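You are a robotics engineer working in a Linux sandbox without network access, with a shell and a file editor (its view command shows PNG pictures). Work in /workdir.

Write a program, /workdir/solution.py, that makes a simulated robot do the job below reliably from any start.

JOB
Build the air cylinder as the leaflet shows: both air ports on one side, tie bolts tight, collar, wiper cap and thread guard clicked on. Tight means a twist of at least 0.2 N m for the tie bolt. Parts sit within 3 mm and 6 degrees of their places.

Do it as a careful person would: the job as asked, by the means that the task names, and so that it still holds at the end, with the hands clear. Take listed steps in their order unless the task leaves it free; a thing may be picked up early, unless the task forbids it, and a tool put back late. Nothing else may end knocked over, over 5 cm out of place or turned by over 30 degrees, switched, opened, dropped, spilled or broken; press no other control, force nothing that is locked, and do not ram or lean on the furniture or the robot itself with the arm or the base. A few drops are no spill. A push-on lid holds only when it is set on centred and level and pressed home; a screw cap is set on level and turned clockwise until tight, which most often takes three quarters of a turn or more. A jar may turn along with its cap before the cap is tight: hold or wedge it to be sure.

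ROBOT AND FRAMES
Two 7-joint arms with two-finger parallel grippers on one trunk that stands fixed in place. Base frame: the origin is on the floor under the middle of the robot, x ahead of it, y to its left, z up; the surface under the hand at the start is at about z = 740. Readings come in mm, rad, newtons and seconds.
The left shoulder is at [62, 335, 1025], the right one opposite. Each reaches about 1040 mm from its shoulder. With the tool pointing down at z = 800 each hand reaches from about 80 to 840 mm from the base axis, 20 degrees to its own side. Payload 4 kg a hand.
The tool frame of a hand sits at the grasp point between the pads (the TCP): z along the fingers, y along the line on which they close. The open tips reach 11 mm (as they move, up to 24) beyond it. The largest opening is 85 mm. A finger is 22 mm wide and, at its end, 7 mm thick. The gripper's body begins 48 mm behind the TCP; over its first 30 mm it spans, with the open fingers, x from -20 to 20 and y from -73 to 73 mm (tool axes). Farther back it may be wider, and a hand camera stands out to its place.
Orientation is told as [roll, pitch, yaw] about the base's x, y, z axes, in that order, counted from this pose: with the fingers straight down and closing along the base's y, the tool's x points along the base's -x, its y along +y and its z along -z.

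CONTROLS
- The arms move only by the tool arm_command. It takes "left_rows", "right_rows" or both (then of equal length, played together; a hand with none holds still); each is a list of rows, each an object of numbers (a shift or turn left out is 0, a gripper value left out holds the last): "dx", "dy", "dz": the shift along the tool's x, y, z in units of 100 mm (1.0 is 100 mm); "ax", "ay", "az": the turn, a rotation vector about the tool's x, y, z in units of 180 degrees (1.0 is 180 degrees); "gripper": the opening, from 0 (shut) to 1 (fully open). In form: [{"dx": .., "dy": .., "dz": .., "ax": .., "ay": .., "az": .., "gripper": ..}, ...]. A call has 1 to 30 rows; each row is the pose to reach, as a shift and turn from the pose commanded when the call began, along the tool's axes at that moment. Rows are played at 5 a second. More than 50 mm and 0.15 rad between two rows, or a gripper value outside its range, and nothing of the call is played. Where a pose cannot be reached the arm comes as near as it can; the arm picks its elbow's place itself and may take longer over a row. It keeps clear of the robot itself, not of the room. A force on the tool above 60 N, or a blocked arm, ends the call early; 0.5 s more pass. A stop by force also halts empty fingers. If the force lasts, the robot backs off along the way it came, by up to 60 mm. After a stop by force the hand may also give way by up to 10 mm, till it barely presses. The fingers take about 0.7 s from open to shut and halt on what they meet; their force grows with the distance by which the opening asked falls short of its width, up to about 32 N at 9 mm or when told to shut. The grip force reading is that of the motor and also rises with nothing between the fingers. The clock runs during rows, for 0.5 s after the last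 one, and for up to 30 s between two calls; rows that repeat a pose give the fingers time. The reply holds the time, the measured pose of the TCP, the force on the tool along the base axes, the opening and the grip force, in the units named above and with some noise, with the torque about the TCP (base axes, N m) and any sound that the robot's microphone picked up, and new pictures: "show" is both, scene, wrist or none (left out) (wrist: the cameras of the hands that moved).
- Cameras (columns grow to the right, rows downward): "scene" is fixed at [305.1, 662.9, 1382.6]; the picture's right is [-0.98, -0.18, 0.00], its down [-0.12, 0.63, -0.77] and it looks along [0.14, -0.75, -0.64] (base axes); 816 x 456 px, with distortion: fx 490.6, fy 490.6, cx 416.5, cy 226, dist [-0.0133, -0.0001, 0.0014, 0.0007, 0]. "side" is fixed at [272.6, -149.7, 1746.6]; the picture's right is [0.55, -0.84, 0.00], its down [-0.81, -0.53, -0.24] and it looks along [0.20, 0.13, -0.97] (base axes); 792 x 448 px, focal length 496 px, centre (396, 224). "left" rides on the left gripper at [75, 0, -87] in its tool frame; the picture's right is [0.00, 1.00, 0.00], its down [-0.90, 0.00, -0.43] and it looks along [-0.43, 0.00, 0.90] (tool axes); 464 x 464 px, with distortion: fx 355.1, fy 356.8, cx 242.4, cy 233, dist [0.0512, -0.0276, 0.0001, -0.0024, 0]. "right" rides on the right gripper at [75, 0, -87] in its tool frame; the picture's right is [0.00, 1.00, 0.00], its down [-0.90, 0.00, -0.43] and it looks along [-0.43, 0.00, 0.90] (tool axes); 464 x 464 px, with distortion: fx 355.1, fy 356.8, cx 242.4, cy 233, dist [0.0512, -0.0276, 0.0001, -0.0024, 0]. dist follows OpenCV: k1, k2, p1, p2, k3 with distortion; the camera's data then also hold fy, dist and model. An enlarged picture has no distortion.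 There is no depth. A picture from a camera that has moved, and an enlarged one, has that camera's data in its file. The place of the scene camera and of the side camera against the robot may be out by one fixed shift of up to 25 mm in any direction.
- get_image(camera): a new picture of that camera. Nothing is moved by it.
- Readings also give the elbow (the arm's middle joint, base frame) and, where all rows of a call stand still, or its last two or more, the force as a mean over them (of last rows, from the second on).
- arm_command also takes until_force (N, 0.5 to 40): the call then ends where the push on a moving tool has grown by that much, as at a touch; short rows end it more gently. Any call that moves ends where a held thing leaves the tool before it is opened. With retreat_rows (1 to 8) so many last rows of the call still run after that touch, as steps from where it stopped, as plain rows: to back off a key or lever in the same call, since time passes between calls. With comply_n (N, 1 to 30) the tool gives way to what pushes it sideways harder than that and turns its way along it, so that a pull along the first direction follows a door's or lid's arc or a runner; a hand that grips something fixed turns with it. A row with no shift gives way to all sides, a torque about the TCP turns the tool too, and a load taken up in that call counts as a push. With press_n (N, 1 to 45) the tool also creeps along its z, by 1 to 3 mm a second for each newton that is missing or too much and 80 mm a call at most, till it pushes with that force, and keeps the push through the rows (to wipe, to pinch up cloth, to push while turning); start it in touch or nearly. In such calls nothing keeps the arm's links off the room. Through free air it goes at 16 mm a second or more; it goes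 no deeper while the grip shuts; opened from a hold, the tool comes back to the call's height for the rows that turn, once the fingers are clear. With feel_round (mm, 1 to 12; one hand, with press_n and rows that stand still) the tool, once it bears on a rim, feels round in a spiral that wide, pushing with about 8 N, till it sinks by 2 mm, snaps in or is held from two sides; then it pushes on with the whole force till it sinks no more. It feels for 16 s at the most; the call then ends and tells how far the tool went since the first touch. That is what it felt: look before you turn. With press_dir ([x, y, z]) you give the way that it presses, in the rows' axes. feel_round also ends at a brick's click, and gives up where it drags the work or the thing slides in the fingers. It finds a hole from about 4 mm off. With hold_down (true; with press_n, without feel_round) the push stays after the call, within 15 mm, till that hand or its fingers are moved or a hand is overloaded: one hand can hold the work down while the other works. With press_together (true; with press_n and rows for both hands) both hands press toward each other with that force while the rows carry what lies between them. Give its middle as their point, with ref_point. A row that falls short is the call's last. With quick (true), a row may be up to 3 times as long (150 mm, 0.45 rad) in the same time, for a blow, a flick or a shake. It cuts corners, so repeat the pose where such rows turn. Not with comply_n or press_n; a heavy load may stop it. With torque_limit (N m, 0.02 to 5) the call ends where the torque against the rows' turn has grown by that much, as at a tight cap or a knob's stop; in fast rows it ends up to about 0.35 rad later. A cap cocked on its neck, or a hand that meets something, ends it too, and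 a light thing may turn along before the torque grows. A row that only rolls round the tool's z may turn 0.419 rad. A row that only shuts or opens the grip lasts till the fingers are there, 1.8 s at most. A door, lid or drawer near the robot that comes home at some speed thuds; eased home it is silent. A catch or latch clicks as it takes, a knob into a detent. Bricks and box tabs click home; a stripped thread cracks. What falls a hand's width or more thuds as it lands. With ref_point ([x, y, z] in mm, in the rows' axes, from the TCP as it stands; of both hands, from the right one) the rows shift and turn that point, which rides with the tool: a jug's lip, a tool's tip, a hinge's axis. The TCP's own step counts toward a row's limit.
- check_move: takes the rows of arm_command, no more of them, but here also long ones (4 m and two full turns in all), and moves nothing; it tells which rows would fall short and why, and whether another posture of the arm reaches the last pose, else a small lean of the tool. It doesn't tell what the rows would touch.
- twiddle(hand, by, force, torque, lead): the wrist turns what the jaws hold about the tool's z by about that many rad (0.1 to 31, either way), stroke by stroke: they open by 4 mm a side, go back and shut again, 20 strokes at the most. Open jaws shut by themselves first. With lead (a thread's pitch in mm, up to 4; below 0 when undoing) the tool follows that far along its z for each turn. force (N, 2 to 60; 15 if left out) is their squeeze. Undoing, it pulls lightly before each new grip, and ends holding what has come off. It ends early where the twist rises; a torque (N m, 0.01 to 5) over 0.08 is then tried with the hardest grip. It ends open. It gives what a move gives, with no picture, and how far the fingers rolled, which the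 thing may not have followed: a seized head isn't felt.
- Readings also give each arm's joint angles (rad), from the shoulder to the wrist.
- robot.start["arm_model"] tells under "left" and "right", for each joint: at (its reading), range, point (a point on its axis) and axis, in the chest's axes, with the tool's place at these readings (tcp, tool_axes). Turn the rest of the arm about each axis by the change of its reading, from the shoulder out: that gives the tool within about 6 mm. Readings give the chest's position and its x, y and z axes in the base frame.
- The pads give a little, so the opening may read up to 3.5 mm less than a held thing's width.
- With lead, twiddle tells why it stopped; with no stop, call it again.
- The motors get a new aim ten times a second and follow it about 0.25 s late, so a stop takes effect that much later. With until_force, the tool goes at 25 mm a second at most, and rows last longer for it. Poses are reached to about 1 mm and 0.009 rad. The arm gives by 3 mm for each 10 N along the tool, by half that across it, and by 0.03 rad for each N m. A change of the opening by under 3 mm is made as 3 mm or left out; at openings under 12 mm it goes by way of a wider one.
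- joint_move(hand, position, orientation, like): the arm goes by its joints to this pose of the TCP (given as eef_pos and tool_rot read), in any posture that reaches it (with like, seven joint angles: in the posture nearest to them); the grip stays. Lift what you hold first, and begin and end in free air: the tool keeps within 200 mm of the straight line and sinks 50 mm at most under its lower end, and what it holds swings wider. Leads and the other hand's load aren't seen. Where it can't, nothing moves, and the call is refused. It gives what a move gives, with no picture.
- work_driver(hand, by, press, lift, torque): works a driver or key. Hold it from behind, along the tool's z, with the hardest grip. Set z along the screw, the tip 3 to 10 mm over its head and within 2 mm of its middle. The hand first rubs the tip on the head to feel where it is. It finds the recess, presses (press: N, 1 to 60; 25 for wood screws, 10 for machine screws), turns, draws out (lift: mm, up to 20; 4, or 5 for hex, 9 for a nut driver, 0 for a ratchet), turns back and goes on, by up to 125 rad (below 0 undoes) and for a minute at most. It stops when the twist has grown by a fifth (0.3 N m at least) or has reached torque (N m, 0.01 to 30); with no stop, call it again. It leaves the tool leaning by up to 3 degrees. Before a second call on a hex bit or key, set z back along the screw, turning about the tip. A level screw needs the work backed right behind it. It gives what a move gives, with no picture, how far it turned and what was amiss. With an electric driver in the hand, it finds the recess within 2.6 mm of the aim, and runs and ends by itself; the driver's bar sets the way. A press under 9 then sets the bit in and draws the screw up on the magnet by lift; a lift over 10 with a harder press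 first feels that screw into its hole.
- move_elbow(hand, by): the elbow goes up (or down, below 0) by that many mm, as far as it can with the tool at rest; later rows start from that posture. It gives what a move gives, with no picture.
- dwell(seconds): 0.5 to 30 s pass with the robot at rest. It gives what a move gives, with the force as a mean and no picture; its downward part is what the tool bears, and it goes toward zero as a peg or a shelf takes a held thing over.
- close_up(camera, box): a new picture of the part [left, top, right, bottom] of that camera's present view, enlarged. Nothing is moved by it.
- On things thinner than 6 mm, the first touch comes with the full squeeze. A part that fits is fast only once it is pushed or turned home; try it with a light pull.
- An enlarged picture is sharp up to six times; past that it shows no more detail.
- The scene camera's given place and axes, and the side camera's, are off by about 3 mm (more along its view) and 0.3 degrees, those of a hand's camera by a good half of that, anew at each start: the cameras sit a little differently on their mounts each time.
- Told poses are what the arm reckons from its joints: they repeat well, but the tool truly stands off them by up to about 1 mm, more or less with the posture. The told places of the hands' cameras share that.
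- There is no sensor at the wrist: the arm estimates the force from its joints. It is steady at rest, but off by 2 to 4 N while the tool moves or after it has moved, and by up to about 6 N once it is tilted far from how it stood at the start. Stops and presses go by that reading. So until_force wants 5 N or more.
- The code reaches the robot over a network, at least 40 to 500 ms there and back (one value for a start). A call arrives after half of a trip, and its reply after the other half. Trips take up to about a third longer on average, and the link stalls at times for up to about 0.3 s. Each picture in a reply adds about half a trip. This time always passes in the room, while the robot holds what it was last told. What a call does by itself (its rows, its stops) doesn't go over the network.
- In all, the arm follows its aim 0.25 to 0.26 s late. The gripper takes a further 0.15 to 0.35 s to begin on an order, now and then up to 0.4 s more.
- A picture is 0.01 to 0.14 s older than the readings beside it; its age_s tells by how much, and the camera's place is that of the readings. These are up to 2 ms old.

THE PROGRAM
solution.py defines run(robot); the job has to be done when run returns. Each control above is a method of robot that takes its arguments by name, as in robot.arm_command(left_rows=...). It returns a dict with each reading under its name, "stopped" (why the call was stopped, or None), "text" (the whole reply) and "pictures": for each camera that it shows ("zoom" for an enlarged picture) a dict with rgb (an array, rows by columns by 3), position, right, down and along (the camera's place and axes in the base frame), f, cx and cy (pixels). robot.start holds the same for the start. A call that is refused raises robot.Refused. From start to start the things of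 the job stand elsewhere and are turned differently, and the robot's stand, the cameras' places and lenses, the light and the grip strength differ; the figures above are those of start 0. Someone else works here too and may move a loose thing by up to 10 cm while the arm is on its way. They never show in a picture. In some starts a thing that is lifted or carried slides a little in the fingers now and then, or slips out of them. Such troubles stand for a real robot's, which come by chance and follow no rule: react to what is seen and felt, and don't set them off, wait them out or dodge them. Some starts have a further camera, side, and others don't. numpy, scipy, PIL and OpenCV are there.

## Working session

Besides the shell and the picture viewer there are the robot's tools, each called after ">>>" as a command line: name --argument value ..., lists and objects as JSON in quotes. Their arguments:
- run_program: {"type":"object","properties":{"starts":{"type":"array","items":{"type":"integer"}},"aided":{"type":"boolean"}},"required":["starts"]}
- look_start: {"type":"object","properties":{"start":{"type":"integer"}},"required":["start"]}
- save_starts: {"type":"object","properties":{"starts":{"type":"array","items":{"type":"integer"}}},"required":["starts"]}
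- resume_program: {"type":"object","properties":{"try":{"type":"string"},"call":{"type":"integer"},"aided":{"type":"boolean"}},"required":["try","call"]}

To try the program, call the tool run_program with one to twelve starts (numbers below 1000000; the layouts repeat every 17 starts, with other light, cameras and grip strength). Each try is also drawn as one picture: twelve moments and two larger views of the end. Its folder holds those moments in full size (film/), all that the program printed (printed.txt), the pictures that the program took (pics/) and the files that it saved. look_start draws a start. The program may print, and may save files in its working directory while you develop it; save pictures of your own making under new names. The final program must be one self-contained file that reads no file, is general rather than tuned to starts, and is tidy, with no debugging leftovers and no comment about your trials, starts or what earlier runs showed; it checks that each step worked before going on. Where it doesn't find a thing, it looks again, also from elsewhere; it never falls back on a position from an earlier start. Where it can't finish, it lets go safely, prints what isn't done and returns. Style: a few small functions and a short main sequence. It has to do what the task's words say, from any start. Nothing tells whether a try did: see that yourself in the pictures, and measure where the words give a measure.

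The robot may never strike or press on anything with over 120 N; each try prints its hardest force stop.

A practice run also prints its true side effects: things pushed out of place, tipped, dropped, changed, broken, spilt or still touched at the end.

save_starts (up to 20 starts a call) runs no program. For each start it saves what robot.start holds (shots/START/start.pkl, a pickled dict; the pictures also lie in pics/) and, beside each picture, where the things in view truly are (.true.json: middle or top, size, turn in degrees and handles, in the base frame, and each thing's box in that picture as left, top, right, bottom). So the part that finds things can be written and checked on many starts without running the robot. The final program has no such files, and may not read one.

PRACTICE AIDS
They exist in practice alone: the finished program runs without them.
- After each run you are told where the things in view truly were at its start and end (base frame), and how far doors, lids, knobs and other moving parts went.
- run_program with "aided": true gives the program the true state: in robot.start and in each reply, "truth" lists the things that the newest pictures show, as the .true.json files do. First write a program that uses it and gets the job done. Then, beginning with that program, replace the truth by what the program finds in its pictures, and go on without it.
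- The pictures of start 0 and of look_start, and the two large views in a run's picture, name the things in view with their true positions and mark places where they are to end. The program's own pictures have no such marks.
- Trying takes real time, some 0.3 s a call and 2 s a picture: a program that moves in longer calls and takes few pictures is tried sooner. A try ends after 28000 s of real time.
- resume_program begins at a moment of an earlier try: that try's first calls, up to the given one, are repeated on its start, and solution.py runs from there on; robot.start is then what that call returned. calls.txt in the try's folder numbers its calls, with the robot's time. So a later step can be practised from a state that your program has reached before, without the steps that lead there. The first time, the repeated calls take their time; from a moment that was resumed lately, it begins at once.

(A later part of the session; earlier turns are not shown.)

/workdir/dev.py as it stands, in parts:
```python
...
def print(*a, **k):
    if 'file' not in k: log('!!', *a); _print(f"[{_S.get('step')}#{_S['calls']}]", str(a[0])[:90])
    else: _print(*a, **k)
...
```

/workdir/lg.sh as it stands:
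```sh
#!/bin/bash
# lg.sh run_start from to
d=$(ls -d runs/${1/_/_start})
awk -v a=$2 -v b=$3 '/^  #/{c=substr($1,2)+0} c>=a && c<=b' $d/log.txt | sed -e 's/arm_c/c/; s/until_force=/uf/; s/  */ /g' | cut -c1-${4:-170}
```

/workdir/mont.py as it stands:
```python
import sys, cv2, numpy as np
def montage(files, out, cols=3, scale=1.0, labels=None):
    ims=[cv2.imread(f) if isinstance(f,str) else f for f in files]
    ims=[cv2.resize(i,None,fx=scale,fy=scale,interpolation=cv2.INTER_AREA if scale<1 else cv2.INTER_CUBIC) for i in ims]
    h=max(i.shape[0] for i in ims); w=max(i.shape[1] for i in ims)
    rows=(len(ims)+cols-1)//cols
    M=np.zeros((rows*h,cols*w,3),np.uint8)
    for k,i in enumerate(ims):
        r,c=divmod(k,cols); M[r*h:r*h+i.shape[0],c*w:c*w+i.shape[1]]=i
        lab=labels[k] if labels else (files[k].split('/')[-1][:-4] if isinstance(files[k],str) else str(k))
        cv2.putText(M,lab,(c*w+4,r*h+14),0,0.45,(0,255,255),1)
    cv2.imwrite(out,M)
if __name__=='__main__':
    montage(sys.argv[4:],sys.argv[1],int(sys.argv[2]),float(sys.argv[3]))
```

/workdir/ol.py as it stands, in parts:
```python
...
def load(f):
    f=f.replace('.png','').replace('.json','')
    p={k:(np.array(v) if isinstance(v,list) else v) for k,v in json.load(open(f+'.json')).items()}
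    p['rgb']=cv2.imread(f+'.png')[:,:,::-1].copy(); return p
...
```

>>> run_program --starts '[61,51,53,56,58,63,66,59]'

```text
start 61: the program ran to its end; ended at 1675 s after 653 calls; force stops 0; side effects: none; picture: runs/037_start61/film.png
truly, at the start (base frame, mm): cylinder base middle [718.0, 28.0, 762.0], turned 88.0 degrees; barrel seal middle [715.0, -90.0, 755.0], turned -90.0 degrees; bumper ring middle [444.0, 36.0, 744.0], turned 152.0 degrees; piston rod middle [594.0, -174.0, 828.0], turned 145.0 degrees; piston seal middle [515.0, 187.0, 744.0], turned 8.0 degrees; guide ring middle [513.0, -282.0, 745.0], turned 23.0 degrees; magnet ring middle [539.0, 78.0, 744.0], turned -147.0 degrees; piston seal middle [463.0, -79.0, 744.0], turned -24.0 degrees; piston disc middle [612.0, -330.0, 744.0], turned -66.0 degrees; cylinder barrel middle [667.0, 275.0, 788.0], turned 71.0 degrees; stepped seal middle [617.0, 184.0, 745.0], turned -172.0 degrees; cylinder head middle [817.0, -281.0, 759.0], turned -75.0 degrees; guide bush middle [635.0, 98.0, 753.0], turned 78.0 degrees; tie bolt middle [716.0, -161.0, 826.0], turned -90.0 degrees; tie bolt middle [716.0, -217.0, 826.0], turned -90.0 degrees; tie bolt middle [716.0, -273.0, 826.0], turned -90.0 degrees
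truly, at the end (base frame, mm): cylinder base middle [443.0, 129.0, 762.0], turned 91.0 degrees; barrel seal middle [435.0, 130.0, 776.0], turned -91.0 degrees; bumper ring middle [435.0, 129.0, 784.0], turned -162.0 degrees; piston rod middle [435.0, 129.0, 852.0], turned -130.0 degrees; piston seal middle [435.0, 129.0, 825.0], turned 8.0 degrees; guide ring middle [435.0, 129.0, 808.0], turned -104.0 degrees; magnet ring middle [435.0, 129.0, 817.0], turned -118.0 degrees; piston seal middle [435.0, 129.0, 798.0], turned 14.0 degrees; piston disc middle [435.0, 129.0, 834.0], turned 127.0 degrees; cylinder barrel middle [435.0, 129.0, 826.0], turned 12.0 degrees; stepped seal middle [435.0, 129.0, 873.0], turned 172.0 degrees; cylinder head middle [444.0, 129.0, 890.0], turned 91.0 degrees; guide bush middle [436.0, 129.0, 905.0], turned 93.0 degrees; tie bolt middle [405.0, 99.0, 851.0], turned -56.0 degrees; tie bolt middle [465.0, 159.0, 850.0], turned -105.0 degrees; tie bolt middle [405.0, 159.0, 851.0], turned -60.0 degrees
[20#651] The cylinder is assembled.
MB 331 t 1675.3 real 733 calls 653

start 51: the program ran to its end; ended at 1444 s after 609 calls; force stops 0; side effects: none; picture: runs/037_start51/film.png
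truly, at the start (base frame, mm): cylinder base middle [439.0, 129.0, 762.0], turned -89.0 degrees; barrel seal middle [565.0, -40.0, 755.0], turned -90.0 degrees; bumper ring middle [342.0, 76.0, 744.0], turned -72.0 degrees; piston rod middle [309.0, -172.0, 828.0], turned -171.0 degrees; piston seal middle [372.0, -254.0, 744.0], turned -135.0 degrees; guide ring middle [477.0, -140.0, 745.0], turned -15.0 degrees; magnet ring middle [317.0, 264.0, 744.0], turned 68.0 degrees; piston seal middle [393.0, -172.0, 744.0], turned 82.0 degrees; piston disc middle [365.0, -69.0, 744.0], turned -164.0 degrees; cylinder barrel middle [508.0, 306.0, 788.0], turned 102.0 degrees; stepped seal middle [560.0, 150.0, 745.0], turned 162.0 degrees; cylinder head middle [414.0, -362.0, 759.0], turned 96.0 degrees; guide bush middle [652.0, -257.0, 753.0], turned 63.0 degrees; tie bolt middle [566.0, -111.0, 826.0], turned -90.0 degrees; tie bolt middle [566.0, -167.0, 826.0], turned -90.0 degrees; tie bolt middle [566.0, -223.0, 826.0], turned -90.0 degrees
truly, at the end (base frame, mm): cylinder base middle [441.0, 124.0, 762.0], turned -90.0 degrees; barrel seal middle [449.0, 124.0, 776.0], turned -134.0 degrees; bumper ring middle [450.0, 124.0, 784.0], turned -51.0 degrees; piston rod middle [450.0, 124.0, 852.0], turned -26.0 degrees; piston seal middle [450.0, 123.0, 825.0], turned 90.0 degrees; guide ring middle [450.0, 124.0, 808.0], turned 168.0 degrees; magnet ring middle [450.0, 124.0, 817.0], turned -141.0 degrees; piston seal middle [450.0, 123.0, 798.0], turned -28.0 degrees; piston disc middle [450.0, 124.0, 834.0], turned 107.0 degrees; cylinder barrel middle [450.0, 123.0, 826.0], turned 73.0 degrees; stepped seal middle [450.0, 124.0, 873.0], turned 147.0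 degrees; cylinder head middle [442.0, 124.0, 890.0], turned -90.0 degrees; guide bush middle [450.0, 124.0, 905.0], turned -103.0 degrees; tie bolt middle [479.0, 154.0, 851.0], turned 30.0 degrees; tie bolt middle [480.0, 94.0, 851.0], turned -89.0 degrees; tie bolt middle [420.0, 93.0, 850.0], turned -106.0 degrees
[20#607] The cylinder is assembled.
MB 339 t 1443.8 real 683 calls 609

start 53: the program ran to its end; ended at 2166 s after 897 calls; force stops 0; side effects: none; picture: runs/037_start53/film.png
truly, at the start (base frame, mm): cylinder base middle [531.0, 83.0, 762.0], turned -109.0 degrees; barrel seal middle [665.0, -40.0, 755.0], turned -90.0 degrees; bumper ring middle [424.0, 78.0, 744.0], turned -5.0 degrees; piston rod middle [862.0, -194.0, 828.0], turned -151.0 degrees; piston seal middle [414.0, 154.0, 744.0], turned 84.0 degrees; guide ring middle [428.0, -404.0, 745.0], turned -128.0 degrees; magnet ring middle [645.0, 109.0, 744.0], turned 115.0 degrees; piston seal middle [507.0, -51.0, 744.0], turned -41.0 degrees; piston disc middle [500.0, -147.0, 744.0], turned -54.0 degrees; cylinder barrel middle [631.0, 280.0, 788.0], turned 140.0 degrees; stepped seal middle [459.0, 284.0, 745.0], turned -76.0 degrees; cylinder head middle [509.0, -296.0, 759.0], turned -4.0 degrees; guide bush middle [726.0, -103.0, 753.0], turned 1.0 degrees; tie bolt middle [666.0, -111.0, 826.0], turned -90.0 degrees; tie bolt middle [666.0, -167.0, 826.0], turned -90.0 degrees; tie bolt middle [666.0, -223.0, 826.0], turned -90.0 degrees
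truly, at the end (base frame, mm): cylinder base middle [531.0, 83.0, 762.0], turned -109.0 degrees; barrel seal middle [538.0, 81.0, 776.0], turned 116.0 degrees; bumper ring middle [539.0, 81.0, 784.0], turned -44.0 degrees; piston rod middle [539.0, 81.0, 852.0], turned -52.0 degrees; piston seal middle [539.0, 81.0, 798.0], turned -43.0 degrees; guide ring middle [539.0, 81.0, 808.0], turned 91.0 degrees; magnet ring middle [539.0, 81.0, 817.0], turned 151.0 degrees; piston seal middle [539.0, 81.0, 825.0], turned -11.0 degrees; piston disc middle [539.0, 81.0, 834.0], turned 0.0 degrees; cylinder barrel middle [539.0, 81.0, 826.0], turned 136.0 degrees; stepped seal middle [538.0, 81.0, 873.0], turned 160.0 degrees; cylinder head middle [531.0, 83.0, 890.0], turned -110.0 degrees; guide bush middle [726.0, -103.0, 753.0], turned 1.0 degrees; tie bolt middle [664.0, -112.0, 826.0], turned -89.0 degrees; tie bolt middle [666.0, -167.0, 826.0], turned -90.0 degrees; tie bolt middle [666.0, -223.0, 826.0], turned -90.0 degrees
[4#149] Trouble: the fingers missed the piston seal
[14#491] Trouble: it found no way there; nothing moved
[14#547] Trouble: it found no way there; nothing moved
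[14#604] Trouble: it found no way there; nothing moved
[14#660] Trouble: it found no way there; nothing moved
[14#717] Trouble: it found no way there; nothing moved
[14#773] Trouble: it found no way there; nothing moved
[14#830] Trouble: it found no way there; nothing moved
[14#886] Trouble: it found no way there; nothing moved
[14#886] Not done: set in tie bolt 2; set in tie bolt 3; set in tie bolt 4; tighten the tie bolts; 
MB 342 t 2165.6 real 867 calls 897

start 56: the program ran to its end; ended at 1765 s after 697 calls; force stops 0; side effects: none; picture: runs/037_start56/film.png
truly, at the start (base frame, mm): cylinder base middle [597.0, 66.0, 762.0], turned -64.0 degrees; barrel seal middle [715.0, -90.0, 755.0], turned -90.0 degrees; bumper ring middle [537.0, 331.0, 744.0], turned -171.0 degrees; piston rod middle [591.0, -359.0, 828.0], turned -151.0 degrees; piston seal middle [483.0, -33.0, 744.0], turned -8.0 degrees; guide ring middle [766.0, -68.0, 745.0], turned 139.0 degrees; magnet ring middle [460.0, 156.0, 744.0], turned -128.0 degrees; piston seal middle [595.0, -69.0, 744.0], turned 47.0 degrees; piston disc middle [529.0, -212.0, 744.0], turned -19.0 degrees; cylinder barrel middle [758.0, 49.0, 788.0], turned -148.0 degrees; stepped seal middle [594.0, 224.0, 745.0], turned 74.0 degrees; cylinder head middle [850.0, -350.0, 759.0], turned -144.0 degrees; guide bush middle [533.0, -151.0, 753.0], turned -175.0 degrees; tie bolt middle [716.0, -161.0, 826.0], turned -90.0 degrees; tie bolt middle [716.0, -217.0, 826.0], turned -90.0 degrees; tie bolt middle [716.0, -273.0, 826.0], turned -90.0 degrees
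truly, at the end (base frame, mm): cylinder base middle [598.0, 66.0, 762.0], turned -63.0 degrees; barrel seal middle [605.0, 70.0, 776.0], turned 56.0 degrees; bumper ring middle [605.0, 70.0, 784.0], turned 130.0 degrees; piston rod middle [605.0, 70.0, 852.0], turned -100.0 degrees; piston seal middle [606.0, 70.0, 825.0], turned -21.0 degrees; guide ring middle [606.0, 70.0, 808.0], turned -100.0 degrees; magnet ring middle [606.0, 70.0, 817.0], turned -114.0 degrees; piston seal middle [606.0, 70.0, 798.0], turned 63.0 degrees; piston disc middle [606.0, 70.0, 834.0], turned 92.0 degrees; cylinder barrel middle [606.0, 70.0, 826.0], turned -60.0 degrees; stepped seal middle [606.0, 70.0, 873.0], turned 40.0 degrees; cylinder head middle [598.0, 67.0, 890.0], turned -63.0 degrees; guide bush middle [606.0, 70.0, 905.0], turned -28.0 degrees; tie bolt middle [618.0, 110.0, 851.0], turned -94.0 degrees; tie bolt middle [645.0, 57.0, 851.0], turned 176.0 degrees; tie bolt middle [565.0, 83.0, 850.0], turned -49.0 degrees
[11#388] Trouble: the fingers do not get down round the stepped seal
[20#695] The cylinder is assembled.
MB 345 t 1764.6 real 772 calls 697

start 58: the program ran to its end; ended at 1749 s after 702 calls; force stops 0; side effects: none; picture: runs/037_start58/film.png
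truly, at the start (base frame, mm): cylinder base middle [623.0, -25.0, 762.0], turned 171.0 degrees; barrel seal middle [715.0, -140.0, 755.0], turned -90.0 degrees; bumper ring middle [465.0, -129.0, 744.0], turned 85.0 degrees; piston rod middle [492.0, -518.0, 828.0], turned 138.0 degrees; piston seal middle [505.0, 38.0, 744.0], turned 45.0 degrees; guide ring middle [574.0, -188.0, 745.0], turned 134.0 degrees; magnet ring middle [649.0, 181.0, 744.0], turned -76.0 degrees; piston seal middle [661.0, -139.0, 744.0], turned -95.0 degrees; piston disc middle [515.0, 125.0, 744.0], turned -92.0 degrees; cylinder barrel middle [750.0, 185.0, 788.0], turned 44.0 degrees; stepped seal middle [640.0, 95.0, 745.0], turned 109.0 degrees; cylinder head middle [630.0, -445.0, 759.0], turned -70.0 degrees; guide bush middle [623.0, -315.0, 753.0], turned 179.0 degrees; tie bolt middle [716.0, -211.0, 826.0], turned -90.0 degrees; tie bolt middle [716.0, -267.0, 826.0], turned -90.0 degrees; tie bolt middle [716.0, -323.0, 826.0], turned -90.0 degrees
truly, at the end (base frame, mm): cylinder base middle [549.0, -52.0, 762.0], turned 170.0 degrees; barrel seal middle [547.0, -59.0, 776.0], turned 50.0 degrees; bumper ring middle [548.0, -60.0, 784.0], turned -50.0 degrees; piston rod middle [548.0, -59.0, 852.0], turned -157.0 degrees; piston seal middle [548.0, -60.0, 798.0], turned 50.0 degrees; guide ring middle [548.0, -60.0, 808.0], turned 138.0 degrees; magnet ring middle [548.0, -60.0, 817.0], turned 138.0 degrees; piston seal middle [548.0, -60.0, 825.0], turned 133.0 degrees; piston disc middle [548.0, -60.0, 834.0], turned -28.0 degrees; cylinder barrel middle [548.0, -60.0, 826.0], turned -29.0 degrees; stepped seal middle [657.0, 30.0, 745.0], turned 105.0 degrees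; cylinder head middle [630.0, -445.0, 759.0], turned -70.0 degrees; guide bush middle [623.0, -315.0, 753.0], turned 179.0 degrees; tie bolt middle [716.0, -211.0, 826.0], turned -90.0 degrees; tie bolt middle [716.0, -267.0, 826.0], turned -90.0 degrees; tie bolt middle [716.0, -323.0, 826.0], turned -90.0 degrees
[11#398] Trouble: the stepped seal is not seen in the fingers
[11#444] Trouble: the fingers do not get down round the stepped seal
[11#486] Trouble: the fingers do not get down round the stepped seal
[11#528] Trouble: the fingers do not get down round the stepped seal
[11#570] Trouble: the fingers do not get down round the stepped seal
[11#612] Trouble: the fingers do not get down round the stepped seal
[11#654] Trouble: the fingers do not get down round the stepped seal
[11#696] Trouble: the fingers do not get down round the stepped seal
[11#696] Not done: mount the stepped seal; mount the head; set in tie bolt 1; set in tie bolt 2; se
MB 325 t 1748.8 real 707 calls 702

start 63: the program ran to its end; ended at 1335 s after 610 calls; force stops 0; side effects: none; picture: runs/037_start63/film.png
truly, at the start (base frame, mm): cylinder base middle [502.0, -117.0, 762.0], turned 148.0 degrees; barrel seal middle [715.0, -90.0, 755.0], turned -90.0 degrees; bumper ring middle [509.0, -246.0, 744.0], turned -7.0 degrees; piston rod middle [869.0, -270.0, 828.0], turned -106.0 degrees; piston seal middle [555.0, -386.0, 744.0], turned -59.0 degrees; guide ring middle [461.0, -444.0, 745.0], turned -35.0 degrees; magnet ring middle [414.0, 109.0, 744.0], turned 92.0 degrees; piston seal middle [416.0, -256.0, 744.0], turned 124.0 degrees; piston disc middle [787.0, -199.0, 744.0], turned 5.0 degrees; cylinder barrel middle [725.0, 126.0, 788.0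], turned 152.0 degrees; stepped seal middle [669.0, 241.0, 745.0], turned 73.0 degrees; cylinder head middle [604.0, -266.0, 759.0], turned -90.0 degrees; guide bush middle [461.0, -332.0, 753.0], turned -133.0 degrees; tie bolt middle [716.0, -161.0, 826.0], turned -90.0 degrees; tie bolt middle [716.0, -217.0, 826.0], turned -90.0 degrees; tie bolt middle [716.0, -273.0, 826.0], turned -90.0 degrees
truly, at the end (base frame, mm): cylinder base middle [502.0, -117.0, 762.0], turned 148.0 degrees; barrel seal middle [498.0, -124.0, 776.0], turned 13.0 degrees; bumper ring middle [499.0, -124.0, 784.0], turned -39.0 degrees; piston rod middle [498.0, -124.0, 852.0], turned -156.0 degrees; piston seal middle [499.0, -123.0, 825.0], turned 91.0 degrees; guide ring middle [498.0, -123.0, 808.0], turned -6.0 degrees; magnet ring middle [499.0, -123.0, 817.0], turned 107.0 degrees; piston seal middle [498.0, -123.0, 798.0], turned -74.0 degrees; piston disc middle [498.0, -124.0, 834.0], turned -78.0 degrees; cylinder barrel middle [498.0, -123.0, 826.0], turned 91.0 degrees; stepped seal middle [498.0, -123.0, 873.0], turned 68.0 degrees; cylinder head middle [503.0, -117.0, 890.0], turned 148.0 degrees; guide bush middle [499.0, -124.0, 905.0], turned 164.0 degrees; tie bolt middle [540.0, -115.0, 850.0], turned -93.0 degrees; tie bolt middle [457.0, -133.0, 851.0], turned -168.0 degrees; tie bolt middle [507.0, -165.0, 851.0], turned -78.0 degrees
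[20#608] The cylinder is assembled.
MB 330 t 1335.3 real 615 calls 610

start 66: the program ran to its end; ended at 2775 s after 1018 calls; force stops 0; side effects: none; picture: runs/037_start66/film.png
truly, at the start (base frame, mm): cylinder base middle [551.0, 29.0, 762.0], turned -90.0 degrees; barrel seal middle [715.0, -90.0, 755.0], turned -90.0 degrees; bumper ring middle [505.0, 153.0, 744.0], turned 32.0 degrees; piston rod middle [495.0, -227.0, 828.0], turned -156.0 degrees; piston seal middle [616.0, -88.0, 744.0], turned 160.0 degrees; guide ring middle [468.0, -379.0, 745.0], turned 161.0 degrees; magnet ring middle [657.0, 100.0, 744.0], turned -80.0 degrees; piston seal middle [644.0, 16.0, 744.0], turned 105.0 degrees; piston disc middle [724.0, 17.0, 744.0], turned 5.0 degrees; cylinder barrel middle [556.0, 233.0, 788.0], turned -12.0 degrees; stepped seal middle [422.0, 178.0, 745.0], turned -37.0 degrees; cylinder head middle [584.0, -333.0, 759.0], turned -100.0 degrees; guide bush middle [656.0, 161.0, 753.0], turned -60.0 degrees; tie bolt middle [716.0, -161.0, 826.0], turned -90.0 degrees; tie bolt middle [716.0, -217.0, 826.0], turned -90.0 degrees; tie bolt middle [716.0, -273.0, 826.0], turned -90.0 degrees
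truly, at the end (base frame, mm): cylinder base middle [551.0, 35.0, 762.0], turned -90.0 degrees; barrel seal middle [559.0, 35.0, 776.0], turned -136.0 degrees; bumper ring middle [560.0, 35.0, 784.0], turned 10.0 degrees; piston rod middle [560.0, 35.0, 852.0], turned -35.0 degrees; piston seal middle [560.0, 35.0, 798.0], turned -151.0 degrees; guide ring middle [560.0, 35.0, 808.0], turned 2.0 degrees; magnet ring middle [560.0, 35.0, 817.0], turned -84.0 degrees; piston seal middle [560.0, 35.0, 825.0], turned 129.0 degrees; piston disc middle [560.0, 35.0, 834.0], turned 47.0 degrees; cylinder barrel middle [560.0, 35.0, 826.0], turned 109.0 degrees; stepped seal middle [560.0, 35.0, 873.0], turned 97.0 degrees; cylinder head middle [552.0, 35.0, 890.0], turned -90.0 degrees; guide bush middle [560.0, 35.0, 905.0], turned 16.0 degrees; tie bolt middle [589.0, 64.0, 851.0], turned -47.0 degrees; tie bolt middle [529.0, 5.0, 850.0], turned -121.0 degrees; tie bolt middle [589.0, 4.0, 851.0], turned 46.0 degrees
[4#184] Trouble: the piston seal is not home
[4#226] Trouble: the piston seal is not home
[4#259] Trouble: the fingers do not get down round the piston seal
[4#302] Trouble: the piston seal is not home
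[4#369] Trouble: the piston seal is not home
[5#424] Trouble: the fingers do not get down round the guide ring
[16#805] Trouble: the fingers do not get down round the tie bolt
[16#841] Trouble: the fingers do not get down round the tie bolt
[20#1016] The cylinder is assembled.
MB 327 t 2774.7 real 1162 calls 1018

start 59: the program ran to its end; ended at 2323 s after 952 calls; force stops 0; side effects: none; picture: runs/037_start59/film.png
truly, at the start (base frame, mm): cylinder base middle [400.0, -32.0, 762.0], turned -85.0 degrees; barrel seal middle [565.0, -140.0, 755.0], turned -90.0 degrees; bumper ring middle [328.0, -224.0, 744.0], turned 101.0 degrees; piston rod middle [466.0, -237.0, 828.0], turned 104.0 degrees; piston seal middle [592.0, 52.0, 744.0], turned 118.0 degrees; guide ring middle [488.0, -162.0, 745.0], turned 175.0 degrees; magnet ring middle [341.0, 147.0, 744.0], turned -107.0 degrees; piston seal middle [289.0, -421.0, 744.0], turned -127.0 degrees; piston disc middle [474.0, -349.0, 744.0], turned 170.0 degrees; cylinder barrel middle [558.0, -35.0, 788.0], turned -103.0 degrees; stepped seal middle [286.0, 23.0, 745.0], turned 70.0 degrees; cylinder head middle [385.0, -434.0, 759.0], turned -6.0 degrees; guide bush middle [695.0, -415.0, 753.0], turned 70.0 degrees; tie bolt middle [566.0, -211.0, 826.0], turned -90.0 degrees; tie bolt middle [566.0, -267.0, 826.0], turned -90.0 degrees; tie bolt middle [566.0, -323.0, 826.0], turned -90.0 degrees
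truly, at the end (base frame, mm): cylinder base middle [400.0, -32.0, 762.0], turned -85.0 degrees; barrel seal middle [408.0, -31.0, 776.0], turned 64.0 degrees; bumper ring middle [408.0, -31.0, 784.0], turned 70.0 degrees; piston rod middle [408.0, -31.0, 852.0], turned -126.0 degrees; piston seal middle [408.0, -31.0, 798.0], turned 83.0 degrees; guide ring middle [408.0, -31.0, 808.0], turned -41.0 degrees; magnet ring middle [408.0, -31.0, 817.0], turned -74.0 degrees; piston seal middle [408.0, -31.0, 825.0], turned 166.0 degrees; piston disc middle [408.0, -31.0, 834.0], turned -48.0 degrees; cylinder barrel middle [408.0, -31.0, 826.0], turned -97.0 degrees; stepped seal middle [408.0, -31.0, 873.0], turned -107.0 degrees; cylinder head middle [400.0, -32.0, 890.0], turned -85.0 degrees; guide bush middle [408.0, -31.0, 905.0], turned 119.0 degrees; tie bolt middle [376.0, -4.0, 850.0], turned -116.0 degrees; tie bolt middle [441.0, -59.0, 851.0], turned -55.0 degrees; tie bolt middle [381.0, -64.0, 850.0], turned 35.0 degrees
[2#114] Trouble: the bumper ring is not seen in the fingers
[20#626] Trouble: the thread guard slipped out of the fingers
[20#668] Trouble: the thread guard is not seen in the fingers
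[20#710] Trouble: the fingers do not get down round the thread guard
[20#764] Trouble: the thread guard is not where it was
[20#807] Trouble: the thread guard is not seen in the fingers
[20#856] Trouble: the thread guard is not seen in the fingers
[20#900] Trouble: the fingers missed the thread guard
[20#943] Trouble: the thread guard is not seen in the fingers
[20#943] Not done: mount the thread guard
MB 338 t 2322.9 real 944 calls 952
```

```bash
cd /workdir; ./lg.sh 037_53 470 492 220; echo; ./lg.sh 037_53 140 150; echo; ./lg.sh 037_58 384 402;  ./lg.sh 037_58 436 445; echo; ./lg.sh 037_56 382 389
```

```text
 #470 close_up right
 fit head [538.65 80.63 871.37] moved [-0.06 -0.36 0.37] rot [ 0. 0. 160.] score 0.65 col 0.86 vis 0.88
 #471 close_up right
 fit tie bolt [500.12 62.72 771.14] moved [-0.56 -0.51 1.14] rot [ 0.1 0.2 160. ] score 0.65 col 1.00 vis 1.00
<< inspect (array([-0.06, -0.01, 1.14]), array([0.1, 0.2, 0. ]))
 judged 0.64 dz 0.0 col 1.00 vis 1.00
==== step 14 mount ('tie bolt', 30, 2) call 471 t 1231.2 real 562
 #472 joint r t1239.8 n0 p[240.0, -329.4, 1120.6] F[-0.8, 2.4, 1.9] w84.7
 #473 c r t1240.9 n2 uf12 p[239.5, -330.1, 1120.7] F[-0.4, 1.8, 2.1] w84.7
 #474 joint l t1245.0 n0 p[526.8, 37.0, 1004.1] F[-1.8, -1.0, -3.1] w84.7
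 #475 c l t1246.2 n2 uf12 p[526.7, 37.2, 1004.4] F[-1.7, -0.8, -2.9] w84.7
 #476 close_up left
 fit head [538.22 80.24 871.33] moved [-0.43 -0.4 0.33] rot [ 0. -0. 160.4] score 0.68 col 0.91 vis 0.76
>> pick tie bolt [ 666.71 -111.99 745.5 ] left cost 2.7 lean 0.45 rise 0
 #477 joint l t1257.2 n0 p[664.8, -104.8, 974.7] F[-0.9, -2.4, -2.3] w84.7
 #478 c l t1258.6 n2 uf12 p[664.5, -104.7, 963.5] F[0.0, -0.5, -3.0] w38.9
 #479 close_up left
 fit tie bolt [ 667.05 -112.76 745.75] moved [ 0.34 -0.76 0.25] rot [0. 0. 0.6] score 0.42 col 1.00 vis 1.00
 #480 c l t1260.2 n2 p[665.5, -105.4, 953.9] F[1.2, -2.3, -0.5] w38.9
 #481 c l t1263.3 n12 uf6 p[665.0, -105.9, 913.3] F[0.7, -1.8, -0.1] w38.9
 #482 c l t1265.3 n4 p[665.1, -105.9, 913.6] F[0.7, -1.7, 0.2] w24.7
 #483 c l t1267.2 n6 p[664.5, -105.9, 933.8] F[-0.6, -0.5, -3.2] w24.7
 #484 c l t1268.8 n4 p[665.1, -105.7, 963.2] F[0.6, -2.3, -1.9] w24.7
>> put goal [576.56 98.41 770. ] entry 940
 #485 c l t1270.1 n3 p[665.4, -105.3, 1004.3] F[1.9, -1.6, -2.1] w24.7
 #486 c l t1271.5 n3 p[664.6, -105.9, 1045.3] F[-0.5, -1.5, -1.4] w24.7
 #487 c l t1272.8 n3 p[664.4, -105.6, 1086.3] F[-1.2, -1.7, -3.1] w24.7
 #488 c l t1274.2 n3 p[664.7, -105.4, 1127.9] F[0.1, -1.6, -3.9] w24.7
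 #489 joint_move REFUSED it found no way there; nothing moved
 #490 joint_move REFUSED it found no way there; nothing moved
 #491 joint_move REFUSED it found no way there; nothing moved
!! Trouble: it found no way there; nothing moved
 #492 joint l t1276.0 n0 p[664.7, -105.4, 1127.9] F[0.1, -1.6, -3.9] w24.7

 #140 close_up right
 fit base [539. 80.19 740.02] moved [-0.04 -0.36 0.02] rot [ 0. 0. 160.5] score 0.76 col 0.67 vis 0.48
 #141 close_up right
 fit piston rod [539.13 79.66 765.02] moved [-0.07 -1.03 0.52] rot [ -0.6 0.1 160.7] score 0.68 col 0.76 vis 0.79
<< inspect (array([ 0.13, -0.53, 0.52]), array([-0.6, 0.1, 0.2]))
 judged 0.45 dz 0.0 col 0.75 vis 0.79
==== step 4 mount ('piston seal', 53.7) call 141 t 382.1 real 183
>> pick piston seal [508.08 -51.71 740. ] right cost 2.9 lean 0.75 rise 0
 #142 c r t385.4 n3 p[539.2, 35.3, 974.1] F[1.0, -1.0, 1.6] w84.7
 #143 joint r t388.9 n0 p[510.0, -59.2, 975.7] F[0.7, 1.1, 1.0] w84.7
 #144 c r t396.2 n6 uf12 p[509.9, -58.6, 814.6] F[0.0, 0.4, 2.2] w62.9
 #145 close_up right
 fit piston seal [508.22 -52.15 739.96] moved [ 0.14 -0.45 -0.04] rot [-0. 0. -0.] score 0.65 col 0.50 vis 1.00
 #146 c r t397.9 n2 p[510.5, -59.7, 804.9] F[0.0, 0.9, 0.9] w62.9
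 #147 c r t401.0 n12 uf6 p[510.2, -59.5, 764.7] F[0.8, 0.4, 2.3] w62.9
 #148 c r t403.6 n4 p[510.1, -59.5, 764.7] F[0.9, 0.4, 2.4] w0.0
 #149 c r t405.9 n4 p[510.1, -59.5, 764.7] F[0.7, 0.2, 2.4] w62.9
!! Trouble: the fingers missed the piston seal
>> survey 
 #150 c r t408.1 n7 p[509.8, -59.3, 975.6] F[-0.5, 0.5, 1.9] w62.9

 #384 close_up left
 fit base [548.13 -59. 740.14] moved [1.21 0.89 0.14] rot [ 0. 0. 80.] score 0.79 col 0.67 vis 0.37
 #385 close_up left
 fit barrel [548.26 -59.36 778.07] moved [0.22 0.34 0.07] rot [ 0.1 -0.1 80.2] score 0.77 col 0.99 vis 0.92
<< inspect (array([ 0.12, -0.36, 0.07]), array([ 0.1, -0.1, 0.2]))
 judged 0.74 dz 0.0 col 0.99 vis 0.92
==== step 11 mount ('stepped seal', 128) call 385 t 1002.7 real 425
>> pick stepped seal [638.82 95.02 740. ] left cost 2.0 lean 0.0 rise 0
 #386 joint l t1014.8 n0 p[639.0, 95.0, 971.0] F[-1.2, 0.0, 0.7] w85.2
 #387 c l t1021.9 n5 uf12 p[638.1, 95.4, 815.2] F[0.2, -0.6, 2.7] w17.1
 #388 close_up left
 fit stepped seal [639.36 95.39 739.71] moved [ 0.54 0.36 -0.29] rot [-0. -0. -0.] score 0.63 col 1.00 vis 0.88
 #389 c l t1023.5 n2 p[639.0, 95.0, 804.4] F[-0.1, 0.4, 3.2] w17.1
 #390 c l t1026.9 n13 uf6 p[639.8, 95.2, 764.0] F[-1.5, 0.7, 8.7] w17.7
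 #391 c l t1029.2 n4 p[639.7, 95.3, 764.1] F[0.0, -0.2, 3.6] w24.3
 #392 c l t1031.1 n6 p[639.0, 95.3, 782.2] F[-0.1, -0.6, 2.0] w24.3
 #393 c l t1032.3 n2 p[639.5, 95.5, 784.4] F[0.2, 0.1, 2.9] w24.3
 #394 c l t1033.8 n4 p[639.5, 95.6, 815.3] F[-0.2, -0.9, 2.7] w24.3
>> put goal [548.13 -59. 868. ] entry 940
 #395 c l t1035.8 n6 p[639.4, 95.5, 985.1] F[-1.2, -0.7, 0.4] w24.3
 #396 joint l t1043.8 n0 p[547.8, -58.8, 984.6] F[-0.2, -0.1, 1.3] w24.3
 #397 c l t1045.0 n2 uf12 p[548.3, -58.7, 976.9] F[-0.1, -1.4, 2.2] w24.3
>> measure_load 
 #398 close_up left
 fit stepped seal [541.34 -58.41 948.78] moved [-7.03 0.66 -3.73] rot [ -0. 1. 124.7] score 0.02 col 0.04 vis 0.50
!! Trouble: the stepped seal is not seen in the fingers
 #399 c l t1046.9 n2 p[548.4, -58.9, 984.8] F[-1.4, -0.5, 0.4] w24.3
 #400 joint l t1054.9 n0 p[640.1, 95.4, 984.5] F[-1.5, 0.1, 1.2] w24.3
 #401 c l t1062.6 n6 uf12 p[639.4, 95.2, 813.7] F[0.0, -0.9, 2.0] w24.3
 #402 c l t1067.2 n19 uf6 p[640.0, 95.6, 763.6] F[-1.1, 0.2, 5.5] w24.3
 #436 close_up right
<< inspect None
 judged 0.02 dz 1.0 col 0.06 vis 0.90
>> pick stepped seal [658.43 31.01 740. ] right cost 4.6 lean 0.0 rise 0
 #437 joint r t1149.5 n0 p[659.0, 30.9, 970.7] F[-1.2, -0.7, -0.2] w84.9
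 #438 c r t1152.0 n2 uf12 p[658.9, 31.0, 931.6] F[-1.9, 1.2, 0.3] w18.0
 #439 c r t1154.5 n2 uf12 p[658.7, 31.2, 892.7] F[-0.5, 1.9, -0.6] w18.0
 #440 c r t1157.0 n2 uf12 p[658.4, 30.9, 853.8] F[-0.9, 1.2, 0.9] w18.0
 #441 c r t1159.5 n2 uf12 p[658.3, 31.0, 815.0] F[-1.9, 0.9, 1.3] w18.0
 #442 close_up right
 fit stepped seal [658.22 31.05 739.95] moved [-0.22 0.03 -0.05] rot [-0. -0. 0.] score 0.59 col 0.99 vis 0.88
 #443 c r t1161.1 n2 p[658.0, 31.0, 805.4] F[-1.6, 1.2, -0.6] w18.0
 #444 c r t1164.4 n13 uf6 p[658.6, 31.3, 768.0] F[-2.1, 0.3, 1.0] w18.0 STOP stopped in row 13 (right hand): the force on the tool changed by as mu
!! Trouble: the fingers do not get down round the stepped seal
>> survey 
 #445 c r t1165.7 n3 p[658.4, 31.1, 818.4] F[-1.0, 0.9, -0.9] w18.0

 #382 close_up left
 fit base [604.89 69.76 740.13] moved [-0.76 1.78 0.13] rot [ -0. -0. -153.8] score 0.84 col 0.86 vis 0.30
>> pick stepped seal [594.49 223.32 740. ] left cost 4.6 lean 0.0 rise 0
 #383 c l t1037.7 n4 p[566.3, 45.7, 973.6] F[0.9, 0.6, -0.8] w85.2
 #384 joint l t1049.0 n0 p[594.9, 223.1, 970.2] F[0.5, -0.1, -1.2] w85.2
 #385 c l t1056.1 n5 uf12 p[594.6, 223.4, 815.1] F[0.3, 0.0, 0.1] w17.9
 #386 close_up left
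 fit stepped seal [594.83 224.36 739.77] moved [ 0.34 1.05 -0.23] rot [-0. -0. 0.] score 0.62 col 0.99 vis 0.89
 #387 c l t1057.7 n2 p[594.7, 224.3, 804.9] F[-0.2, 0.2, 0.1] w17.9
 #388 c l t1061.0 n13 uf6 p[595.1, 224.6, 767.6] F[-1.4, -0.5, 0.6] w17.9 STOP stopped in row 13 (left hand): the force on the tool changed by as muc
!! Trouble: the fingers do not get down round the stepped seal
>> survey 
 #389 c l t1063.2 n7 p[595.0, 224.4, 970.7] F[-0.5, 0.8, 0.4] w17.9
```

```bash
cd /workdir; python3 sf.py 037_58:384:490:stepped 037_56:380:430:stepped 037_53:140:150:seal
```

```text
10
```

View /workdir/m1.png

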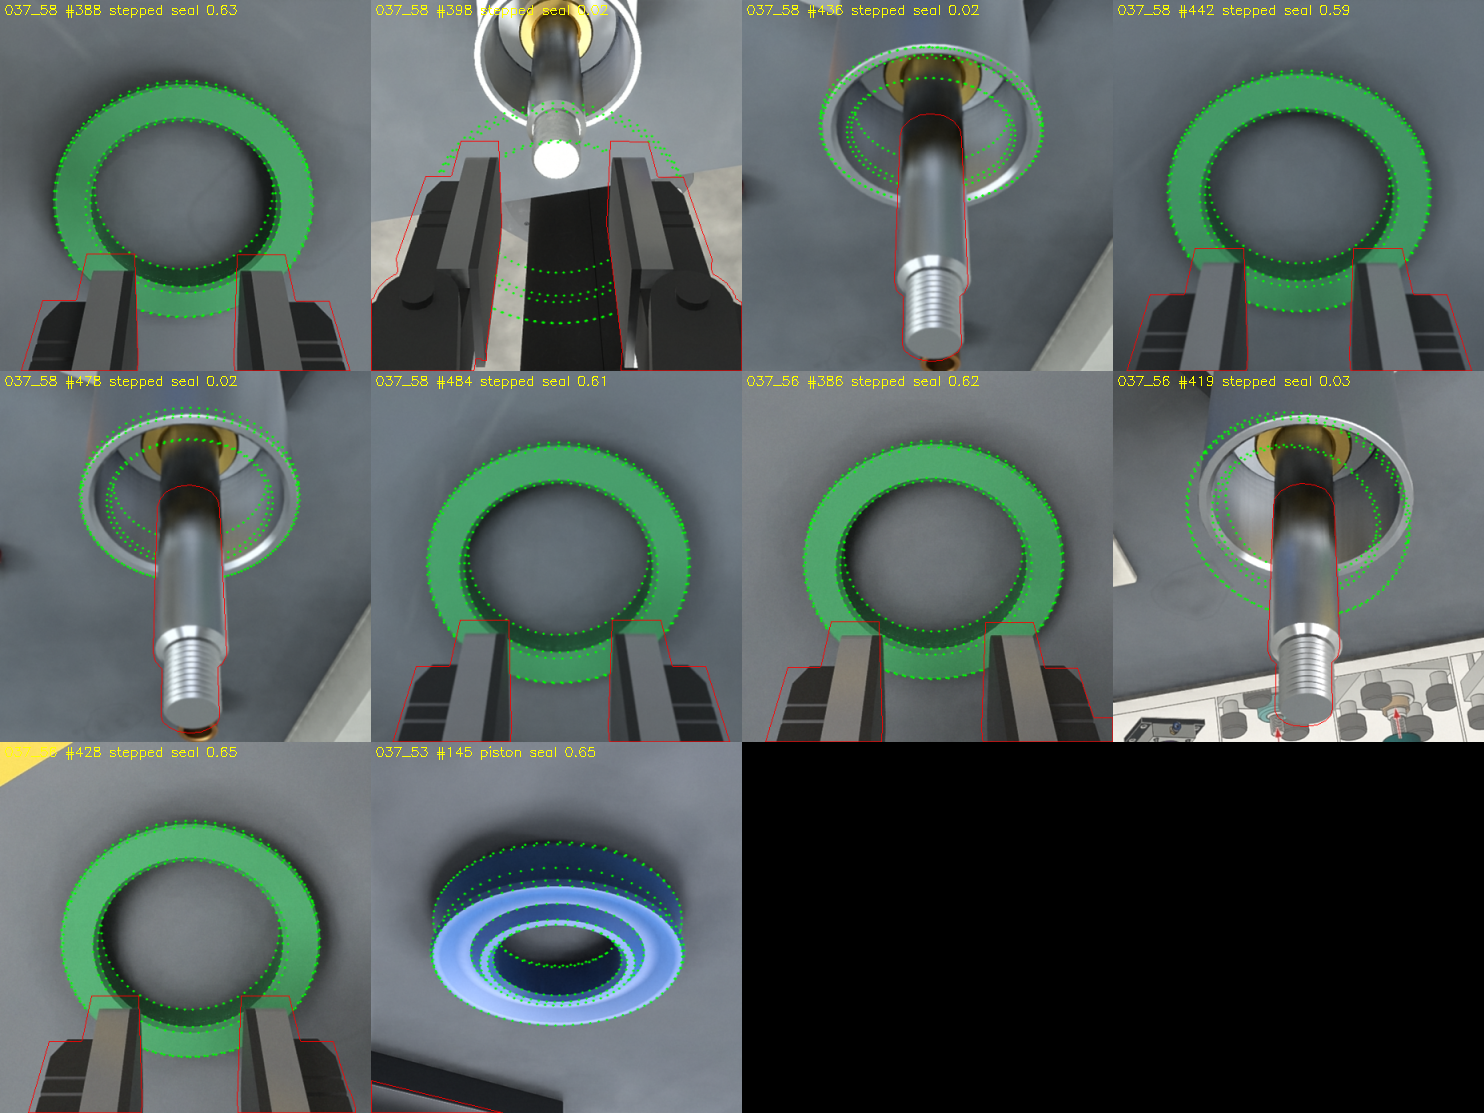

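```bash
cd /workdir; python3 - <<'E'
import pickle
D=pickle.load(open('/workdir/runs/037_start53/dev.pkl','rb'))
for k in (476,477,484,485,486,487,488):
    n,r=D['replies'][k]; print(k,n,{a:b for a,b in r.items() if a.startswith('left') and any(x in a for x in('eef','tool','joint angles','elbow'))})
E
sed -n 487,494p runs/037_start53/calls.txt | cut -c1-400; ./lg.sh 037_66 140 260 150 | grep -v -E 'joint|uf12|get_im|close_up|fit base'
```

```text
476 close_up {}
477 joint_move {'left_eef_pos': [664.8, -104.8, 974.7], 'left_tool_rot': [0.004, -0.447, -1.3], 'left_joint angles': [0.499, 0.909, 0.021, 0.754, -0.36, 1.18, -2.243], 'left_elbow': [354.0, 175.8, 1283.1]}
484 arm_command {'left_eef_pos': [665.1, -105.7, 963.2], 'left_tool_rot': [0.002, -0.445, -1.3], 'left_joint angles': [0.501, 0.918, 0.024, 0.773, -0.367, 1.155, -2.232], 'left_elbow': [356.0, 174.0, 1279.9], "left joints allow a turn about the tool's z of": [5.76, -0.873]}
485 arm_command {'left_eef_pos': [665.4, -105.3, 1004.3], 'left_tool_rot': [0.002, -0.445, -1.3], 'left_joint angles': [0.503, 0.909, 0.035, 0.66, -0.361, 1.272, -2.272], 'left_elbow': [354.0, 174.9, 1283.0], "left joints allow a turn about the tool's z of": [5.585, -0.873]}
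486 arm_command {'left_eef_pos': [664.6, -105.9, 1045.3], 'left_tool_rot': [0.002, -0.445, -1.3], 'left_joint angles': [0.504, 0.92, 0.044, 0.506, -0.358, 1.407, -2.321], 'left_elbow': [356.0, 172.8, 1278.9], "left joints allow a turn about the tool's z of": [5.585, -0.698]}
487 arm_command {'left_eef_pos': [664.4, -105.6, 1086.3], 'left_tool_rot': [0.014, -0.472, -1.299], 'left_joint angles': [0.497, 0.92, 0.044, 0.384, -0.365, 1.497, -2.36], 'left_elbow': [357.2, 175.0, 1278.9], "left joints allow a turn about the tool's z of": [5.585, -0.698]}
488 arm_command {'left_eef_pos': [664.7, -105.4, 1127.9], 'left_tool_rot': [0.061, -0.519, -1.304], 'left_joint angles': [0.497, 0.871, 0.045, 0.377, -0.367, 1.487, -2.374], 'left_elbow': [345.0, 180.9, 1296.0], "left joints allow a turn about the tool's z of": [5.585, -0.698]}
487 1276.0 s joint_move
488 1278.5 s arm_command
489 1281.1 s arm_command
490 1283.7 s arm_command
491 1286.3 s arm_command
492 1290.8 s arm_command
493 1292.8 s arm_command
494 1294.5 s arm_command
 fit piston rod [559.56 29.32 765.96] moved [-0.32 -0.99 1.46] rot [ 0.3 0.2 -179.6] score 0.62 col 0.73 vis 0.74
<< inspect (array([-0.42, -0.49, 1.46]), array([0.3, 0.2, 0.3]))
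 judged 0.38 dz 0.0 col 0.74 vis 0.74
==== step 4 mount ('piston seal', 53.7) call 141 t 392.4 real 185
>> pick piston seal [614.81 -86.08 740. ] right cost 3.1 lean 0.75 rise 0
 #142 c r t396.2 n3 p[559.6, -15.5, 973.9] F[-1.0, 0.3, 1.5] w84.8
 fit piston seal [617.38 -89.65 740.36] moved [ 2.56 -3.58 0.36] rot [ 0. 0. -0.] score 0.62 col 0.88 vis 1.00
 #146 c r t408.5 n2 p[615.6, -96.6, 804.7] F[-1.4, -0.4, 1.7] w62.8
 #147 c r t411.8 n12 uf6 p[616.3, -96.7, 764.6] F[-4.2, 0.4, 3.0] w62.8
 #148 c r t414.1 n4 p[616.2, -96.8, 765.1] F[-3.3, -0.5, 1.6] w48.8
 #149 c r t416.2 n6 p[616.0, -96.3, 785.0] F[-1.3, -0.6, 1.2] w48.8
 #150 c r t417.9 n4 p[615.4, -96.7, 814.5] F[-2.4, -1.0, 0.8] w48.8
>> put goal [559.97 29.81 793.7 ] entry 940
 #151 c r t420.0 n6 p[615.9, -96.5, 984.4] F[0.0, 0.6, 0.2] w48.8
>> measure_load 
 fit piston seal [561.19 30.26 952.28] moved [ 0.94 0.16 -0.35] rot [-0.3 0. 30.2] score 0.66 col 0.50 vis 0.92
<< load [11.9 -0.19 23.21] world tilt [-0.3 0. 30.2]
 #156 c r t426.4 n2 p[561.4, 22.9, 971.1] F[0.6, 0.7, 2.5] w48.8
 #157 c r t433.3 n30 uf6 p[561.6, 23.0, 880.7] F[-1.1, 0.7, 0.6] w48.8
 #158 c r t436.6 n22 uf6 p[562.2, 22.8, 852.6] F[-2.6, 0.5, 1.4] w48.4 STOP stopped in row 12 (right hand): the force on the tool changed by as mu
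 #159 c r t456.6 n9 press_n=8 p[561.8, 26.4, 818.8] F[-4.4, 2.4, 6.3] w48.4
 #160 c r t457.9 n2 uf6 p[561.8, 26.3, 818.8] F[-4.5, 2.2, 6.5] w48.4
 #161 c r t460.6 n4 p[562.2, 26.5, 819.1] F[1.0, 1.0, 0.7] w63.1
 #162 c r t462.5 n5 p[564.2, 22.7, 840.1] F[-3.0, 1.6, -0.1] w63.1
 #163 c r t463.8 n2 p[562.4, 25.9, 844.1] F[-2.3, 0.9, 2.9] w63.1
>> inspect 
 #164 c r t465.9 n5 p[561.6, 25.7, 976.4] F[-2.5, 0.6, 1.3] w63.1
 fit piston seal [558.7 33.19 795.15] moved [-0.09 0.35 0.45] rot [ 11.8 -0. -89.6] score 0.46 col 0.61 vis 0.75
<< inspect (array([ 1.01, -1.55, 1.45]), array([11.8, -0. , 91.1]))
 judged 0.23 dz 1.0 col 0.60 vis 0.77
>> press_home 
 #169 c r t478.4 n3 p[559.8, -15.3, 973.8] F[-2.5, 1.1, 3.6] w85.2
 #170 c r t479.9 n3 p[560.0, -15.1, 1013.8] F[-2.4, -1.0, 0.6] w85.2
 #173 c r t500.6 n4 p[550.7, 36.6, 849.6] F[-4.1, -0.4, 2.1] w27.1
 #174 c r t503.6 n10 uf6 p[551.0, 36.6, 827.8] F[-5.9, -1.2, 4.7] w27.1
 #175 c r t506.4 n9 press_n=25 p[550.9, 37.3, 827.2] F[-11.8, -4.8, 24.8] w28.3
 #176 c r t507.9 n3 p[550.9, 36.9, 827.6] F[-4.0, -1.6, 4.4] w27.1
 #177 c r t509.3 n3 p[550.8, 37.2, 841.2] F[-4.4, 0.3, -0.2] w27.1
 #178 c r t511.4 n4 p[550.8, 37.2, 841.0] F[-4.4, 0.2, -0.2] w37.9
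>> inspect 
 #179 c r t513.6 n5 p[551.0, 37.3, 974.9] F[-4.6, -1.2, 2.0] w37.9
 #180 c r t515.0 n3 p[551.5, 37.2, 1014.5] F[-3.4, -0.1, 1.4] w37.9
 fit piston seal [558.34 33.1 795.43] moved [-0.05 0.08 0.73] rot [ 11.7 0. -89.9] score 0.45 col 0.60 vis 0.75
<< inspect (array([ 0.75, -1.52, 1.73]), array([11.7, 0. , 90.8]))
 judged 0.22 dz 1.0 col 0.59 vis 0.76
!! Trouble: the piston seal is not home
>> survey 
 #185 c r t537.1 n3 p[558.1, -10.4, 973.7] F[-2.6, 3.3, 3.0] w85.2
<< survey missing ['piston seal'] rack [716. -90. 740.] base [558. 35. 740.] 0.00; barrel seal [558. 35. 774.] 0.00; bumper ring [558. 35. 780.] 0.00;
>> inspect 
 fit piston seal [558.52 33.07 795.26] moved [-0.08 0.36 0.56] rot [ 11.8 0. -89.8] score 0.47 col 0.59 vis 0.74
<< inspect (array([ 0.72, -1.54, 1.56]), array([11.8, 0. , 90.9]))
 judged 0.22 dz 1.0 col 0.57 vis 0.76
>> press_home 
 #212 c r t601.0 n3 p[557.4, -10.6, 973.8] F[-2.2, 0.7, 2.1] w85.2
 #215 c r t620.4 n4 p[550.2, 34.8, 850.5] F[-3.4, 0.4, 2.3] w27.6
 #216 c r t623.2 n10 uf6 p[550.9, 34.9, 827.9] F[-4.5, -0.7, 5.7] w27.6
 #217 c r t626.4 n9 press_n=30 p[551.5, 35.7, 827.5] F[-10.0, -3.2, 28.8] w26.8
 #218 c r t627.8 n3 p[551.6, 35.3, 828.0] F[-3.5, -1.0, 5.6] w25.6
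 #219 c r t629.2 n3 p[550.2, 34.9, 839.6] F[-2.1, 1.5, 1.9] w28.3 STOP stopped in row 3 (right hand): the held thing left the tool; the comma
 #220 c r t630.5 n2 p[551.0, 36.0, 843.0] F[-1.6, -0.3, 1.2] w28.3
 #221 c r t632.5 n4 p[550.9, 36.0, 842.8] F[-1.4, -0.4, 1.3] w38.4
>> inspect 
 #222 c r t634.7 n5 p[552.3, 35.7, 976.2] F[-4.0, -1.6, 1.1] w38.4
 fit piston seal [558.07 33.5 795.1 ] moved [-0.15 0.29 0.4 ] rot [ 12. 0.1 -89.5] score 0.46 col 0.66 vis 0.74
<< inspect (array([ 0.35, -1.31, 1.4 ]), array([12. , 0.1, 91.2]))
 judged 0.23 dz 1.0 col 0.58 vis 0.76
!! Trouble: the piston seal is not home
>> survey 
 #227 c r t655.1 n3 p[557.7, -10.4, 973.5] F[-0.6, 0.2, 1.5] w85.2
<< survey missing ['piston seal'] rack [716. -90. 740.] base [558. 35. 740.] 0.00; barrel seal [558. 35. 774.] 0.00; bumper ring [558. 35. 780.] 0.00;
>> inspect 
 fit piston seal [558.05 33.48 795.05] moved [-0.15 0.23 0.35] rot [ 12.2 0.1 -90.1] score 0.46 col 0.59 vis 0.74
<< inspect (array([ 0.35, -1.07, 1.35]), array([12.2, 0.1, 90.7]))
 judged 0.23 dz 1.0 col 0.61 vis 0.76
>> pick piston seal [558.05 33.48 795.05] right cost 3.2 lean 0.96 rise 0
 #254 c r t724.1 n3 p[557.7, -10.5, 974.0] F[-1.8, -0.3, 0.7] w85.2
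 fit piston seal [559.23 33.37 792.83] moved [ 1.17 -0.1 -2.22] rot [ 11.2 2. -92.3] score 0.30 col 0.56 vis 0.78
 #258 c r t734.8 n2 p[561.2, 21.9, 875.3] F[1.0, 0.3, 1.0] w63.1
 #259 c r t738.1 n17 uf6 p[561.0, 22.3, 838.1] F[-2.1, 0.5, 2.4] w63.1 STOP stopped in row 12 (right hand): the force on the tool changed by as mu
!! Trouble: the fingers do not get down round the piston seal
>> survey 
 #260 c r t740.2 n5 p[561.7, 21.9, 990.9] F[-1.3, 0.2, 3.1] w63.1
```

```bash
cd /workdir; python3 sf.py 037_66:140:425:seal
```

```text
17
```

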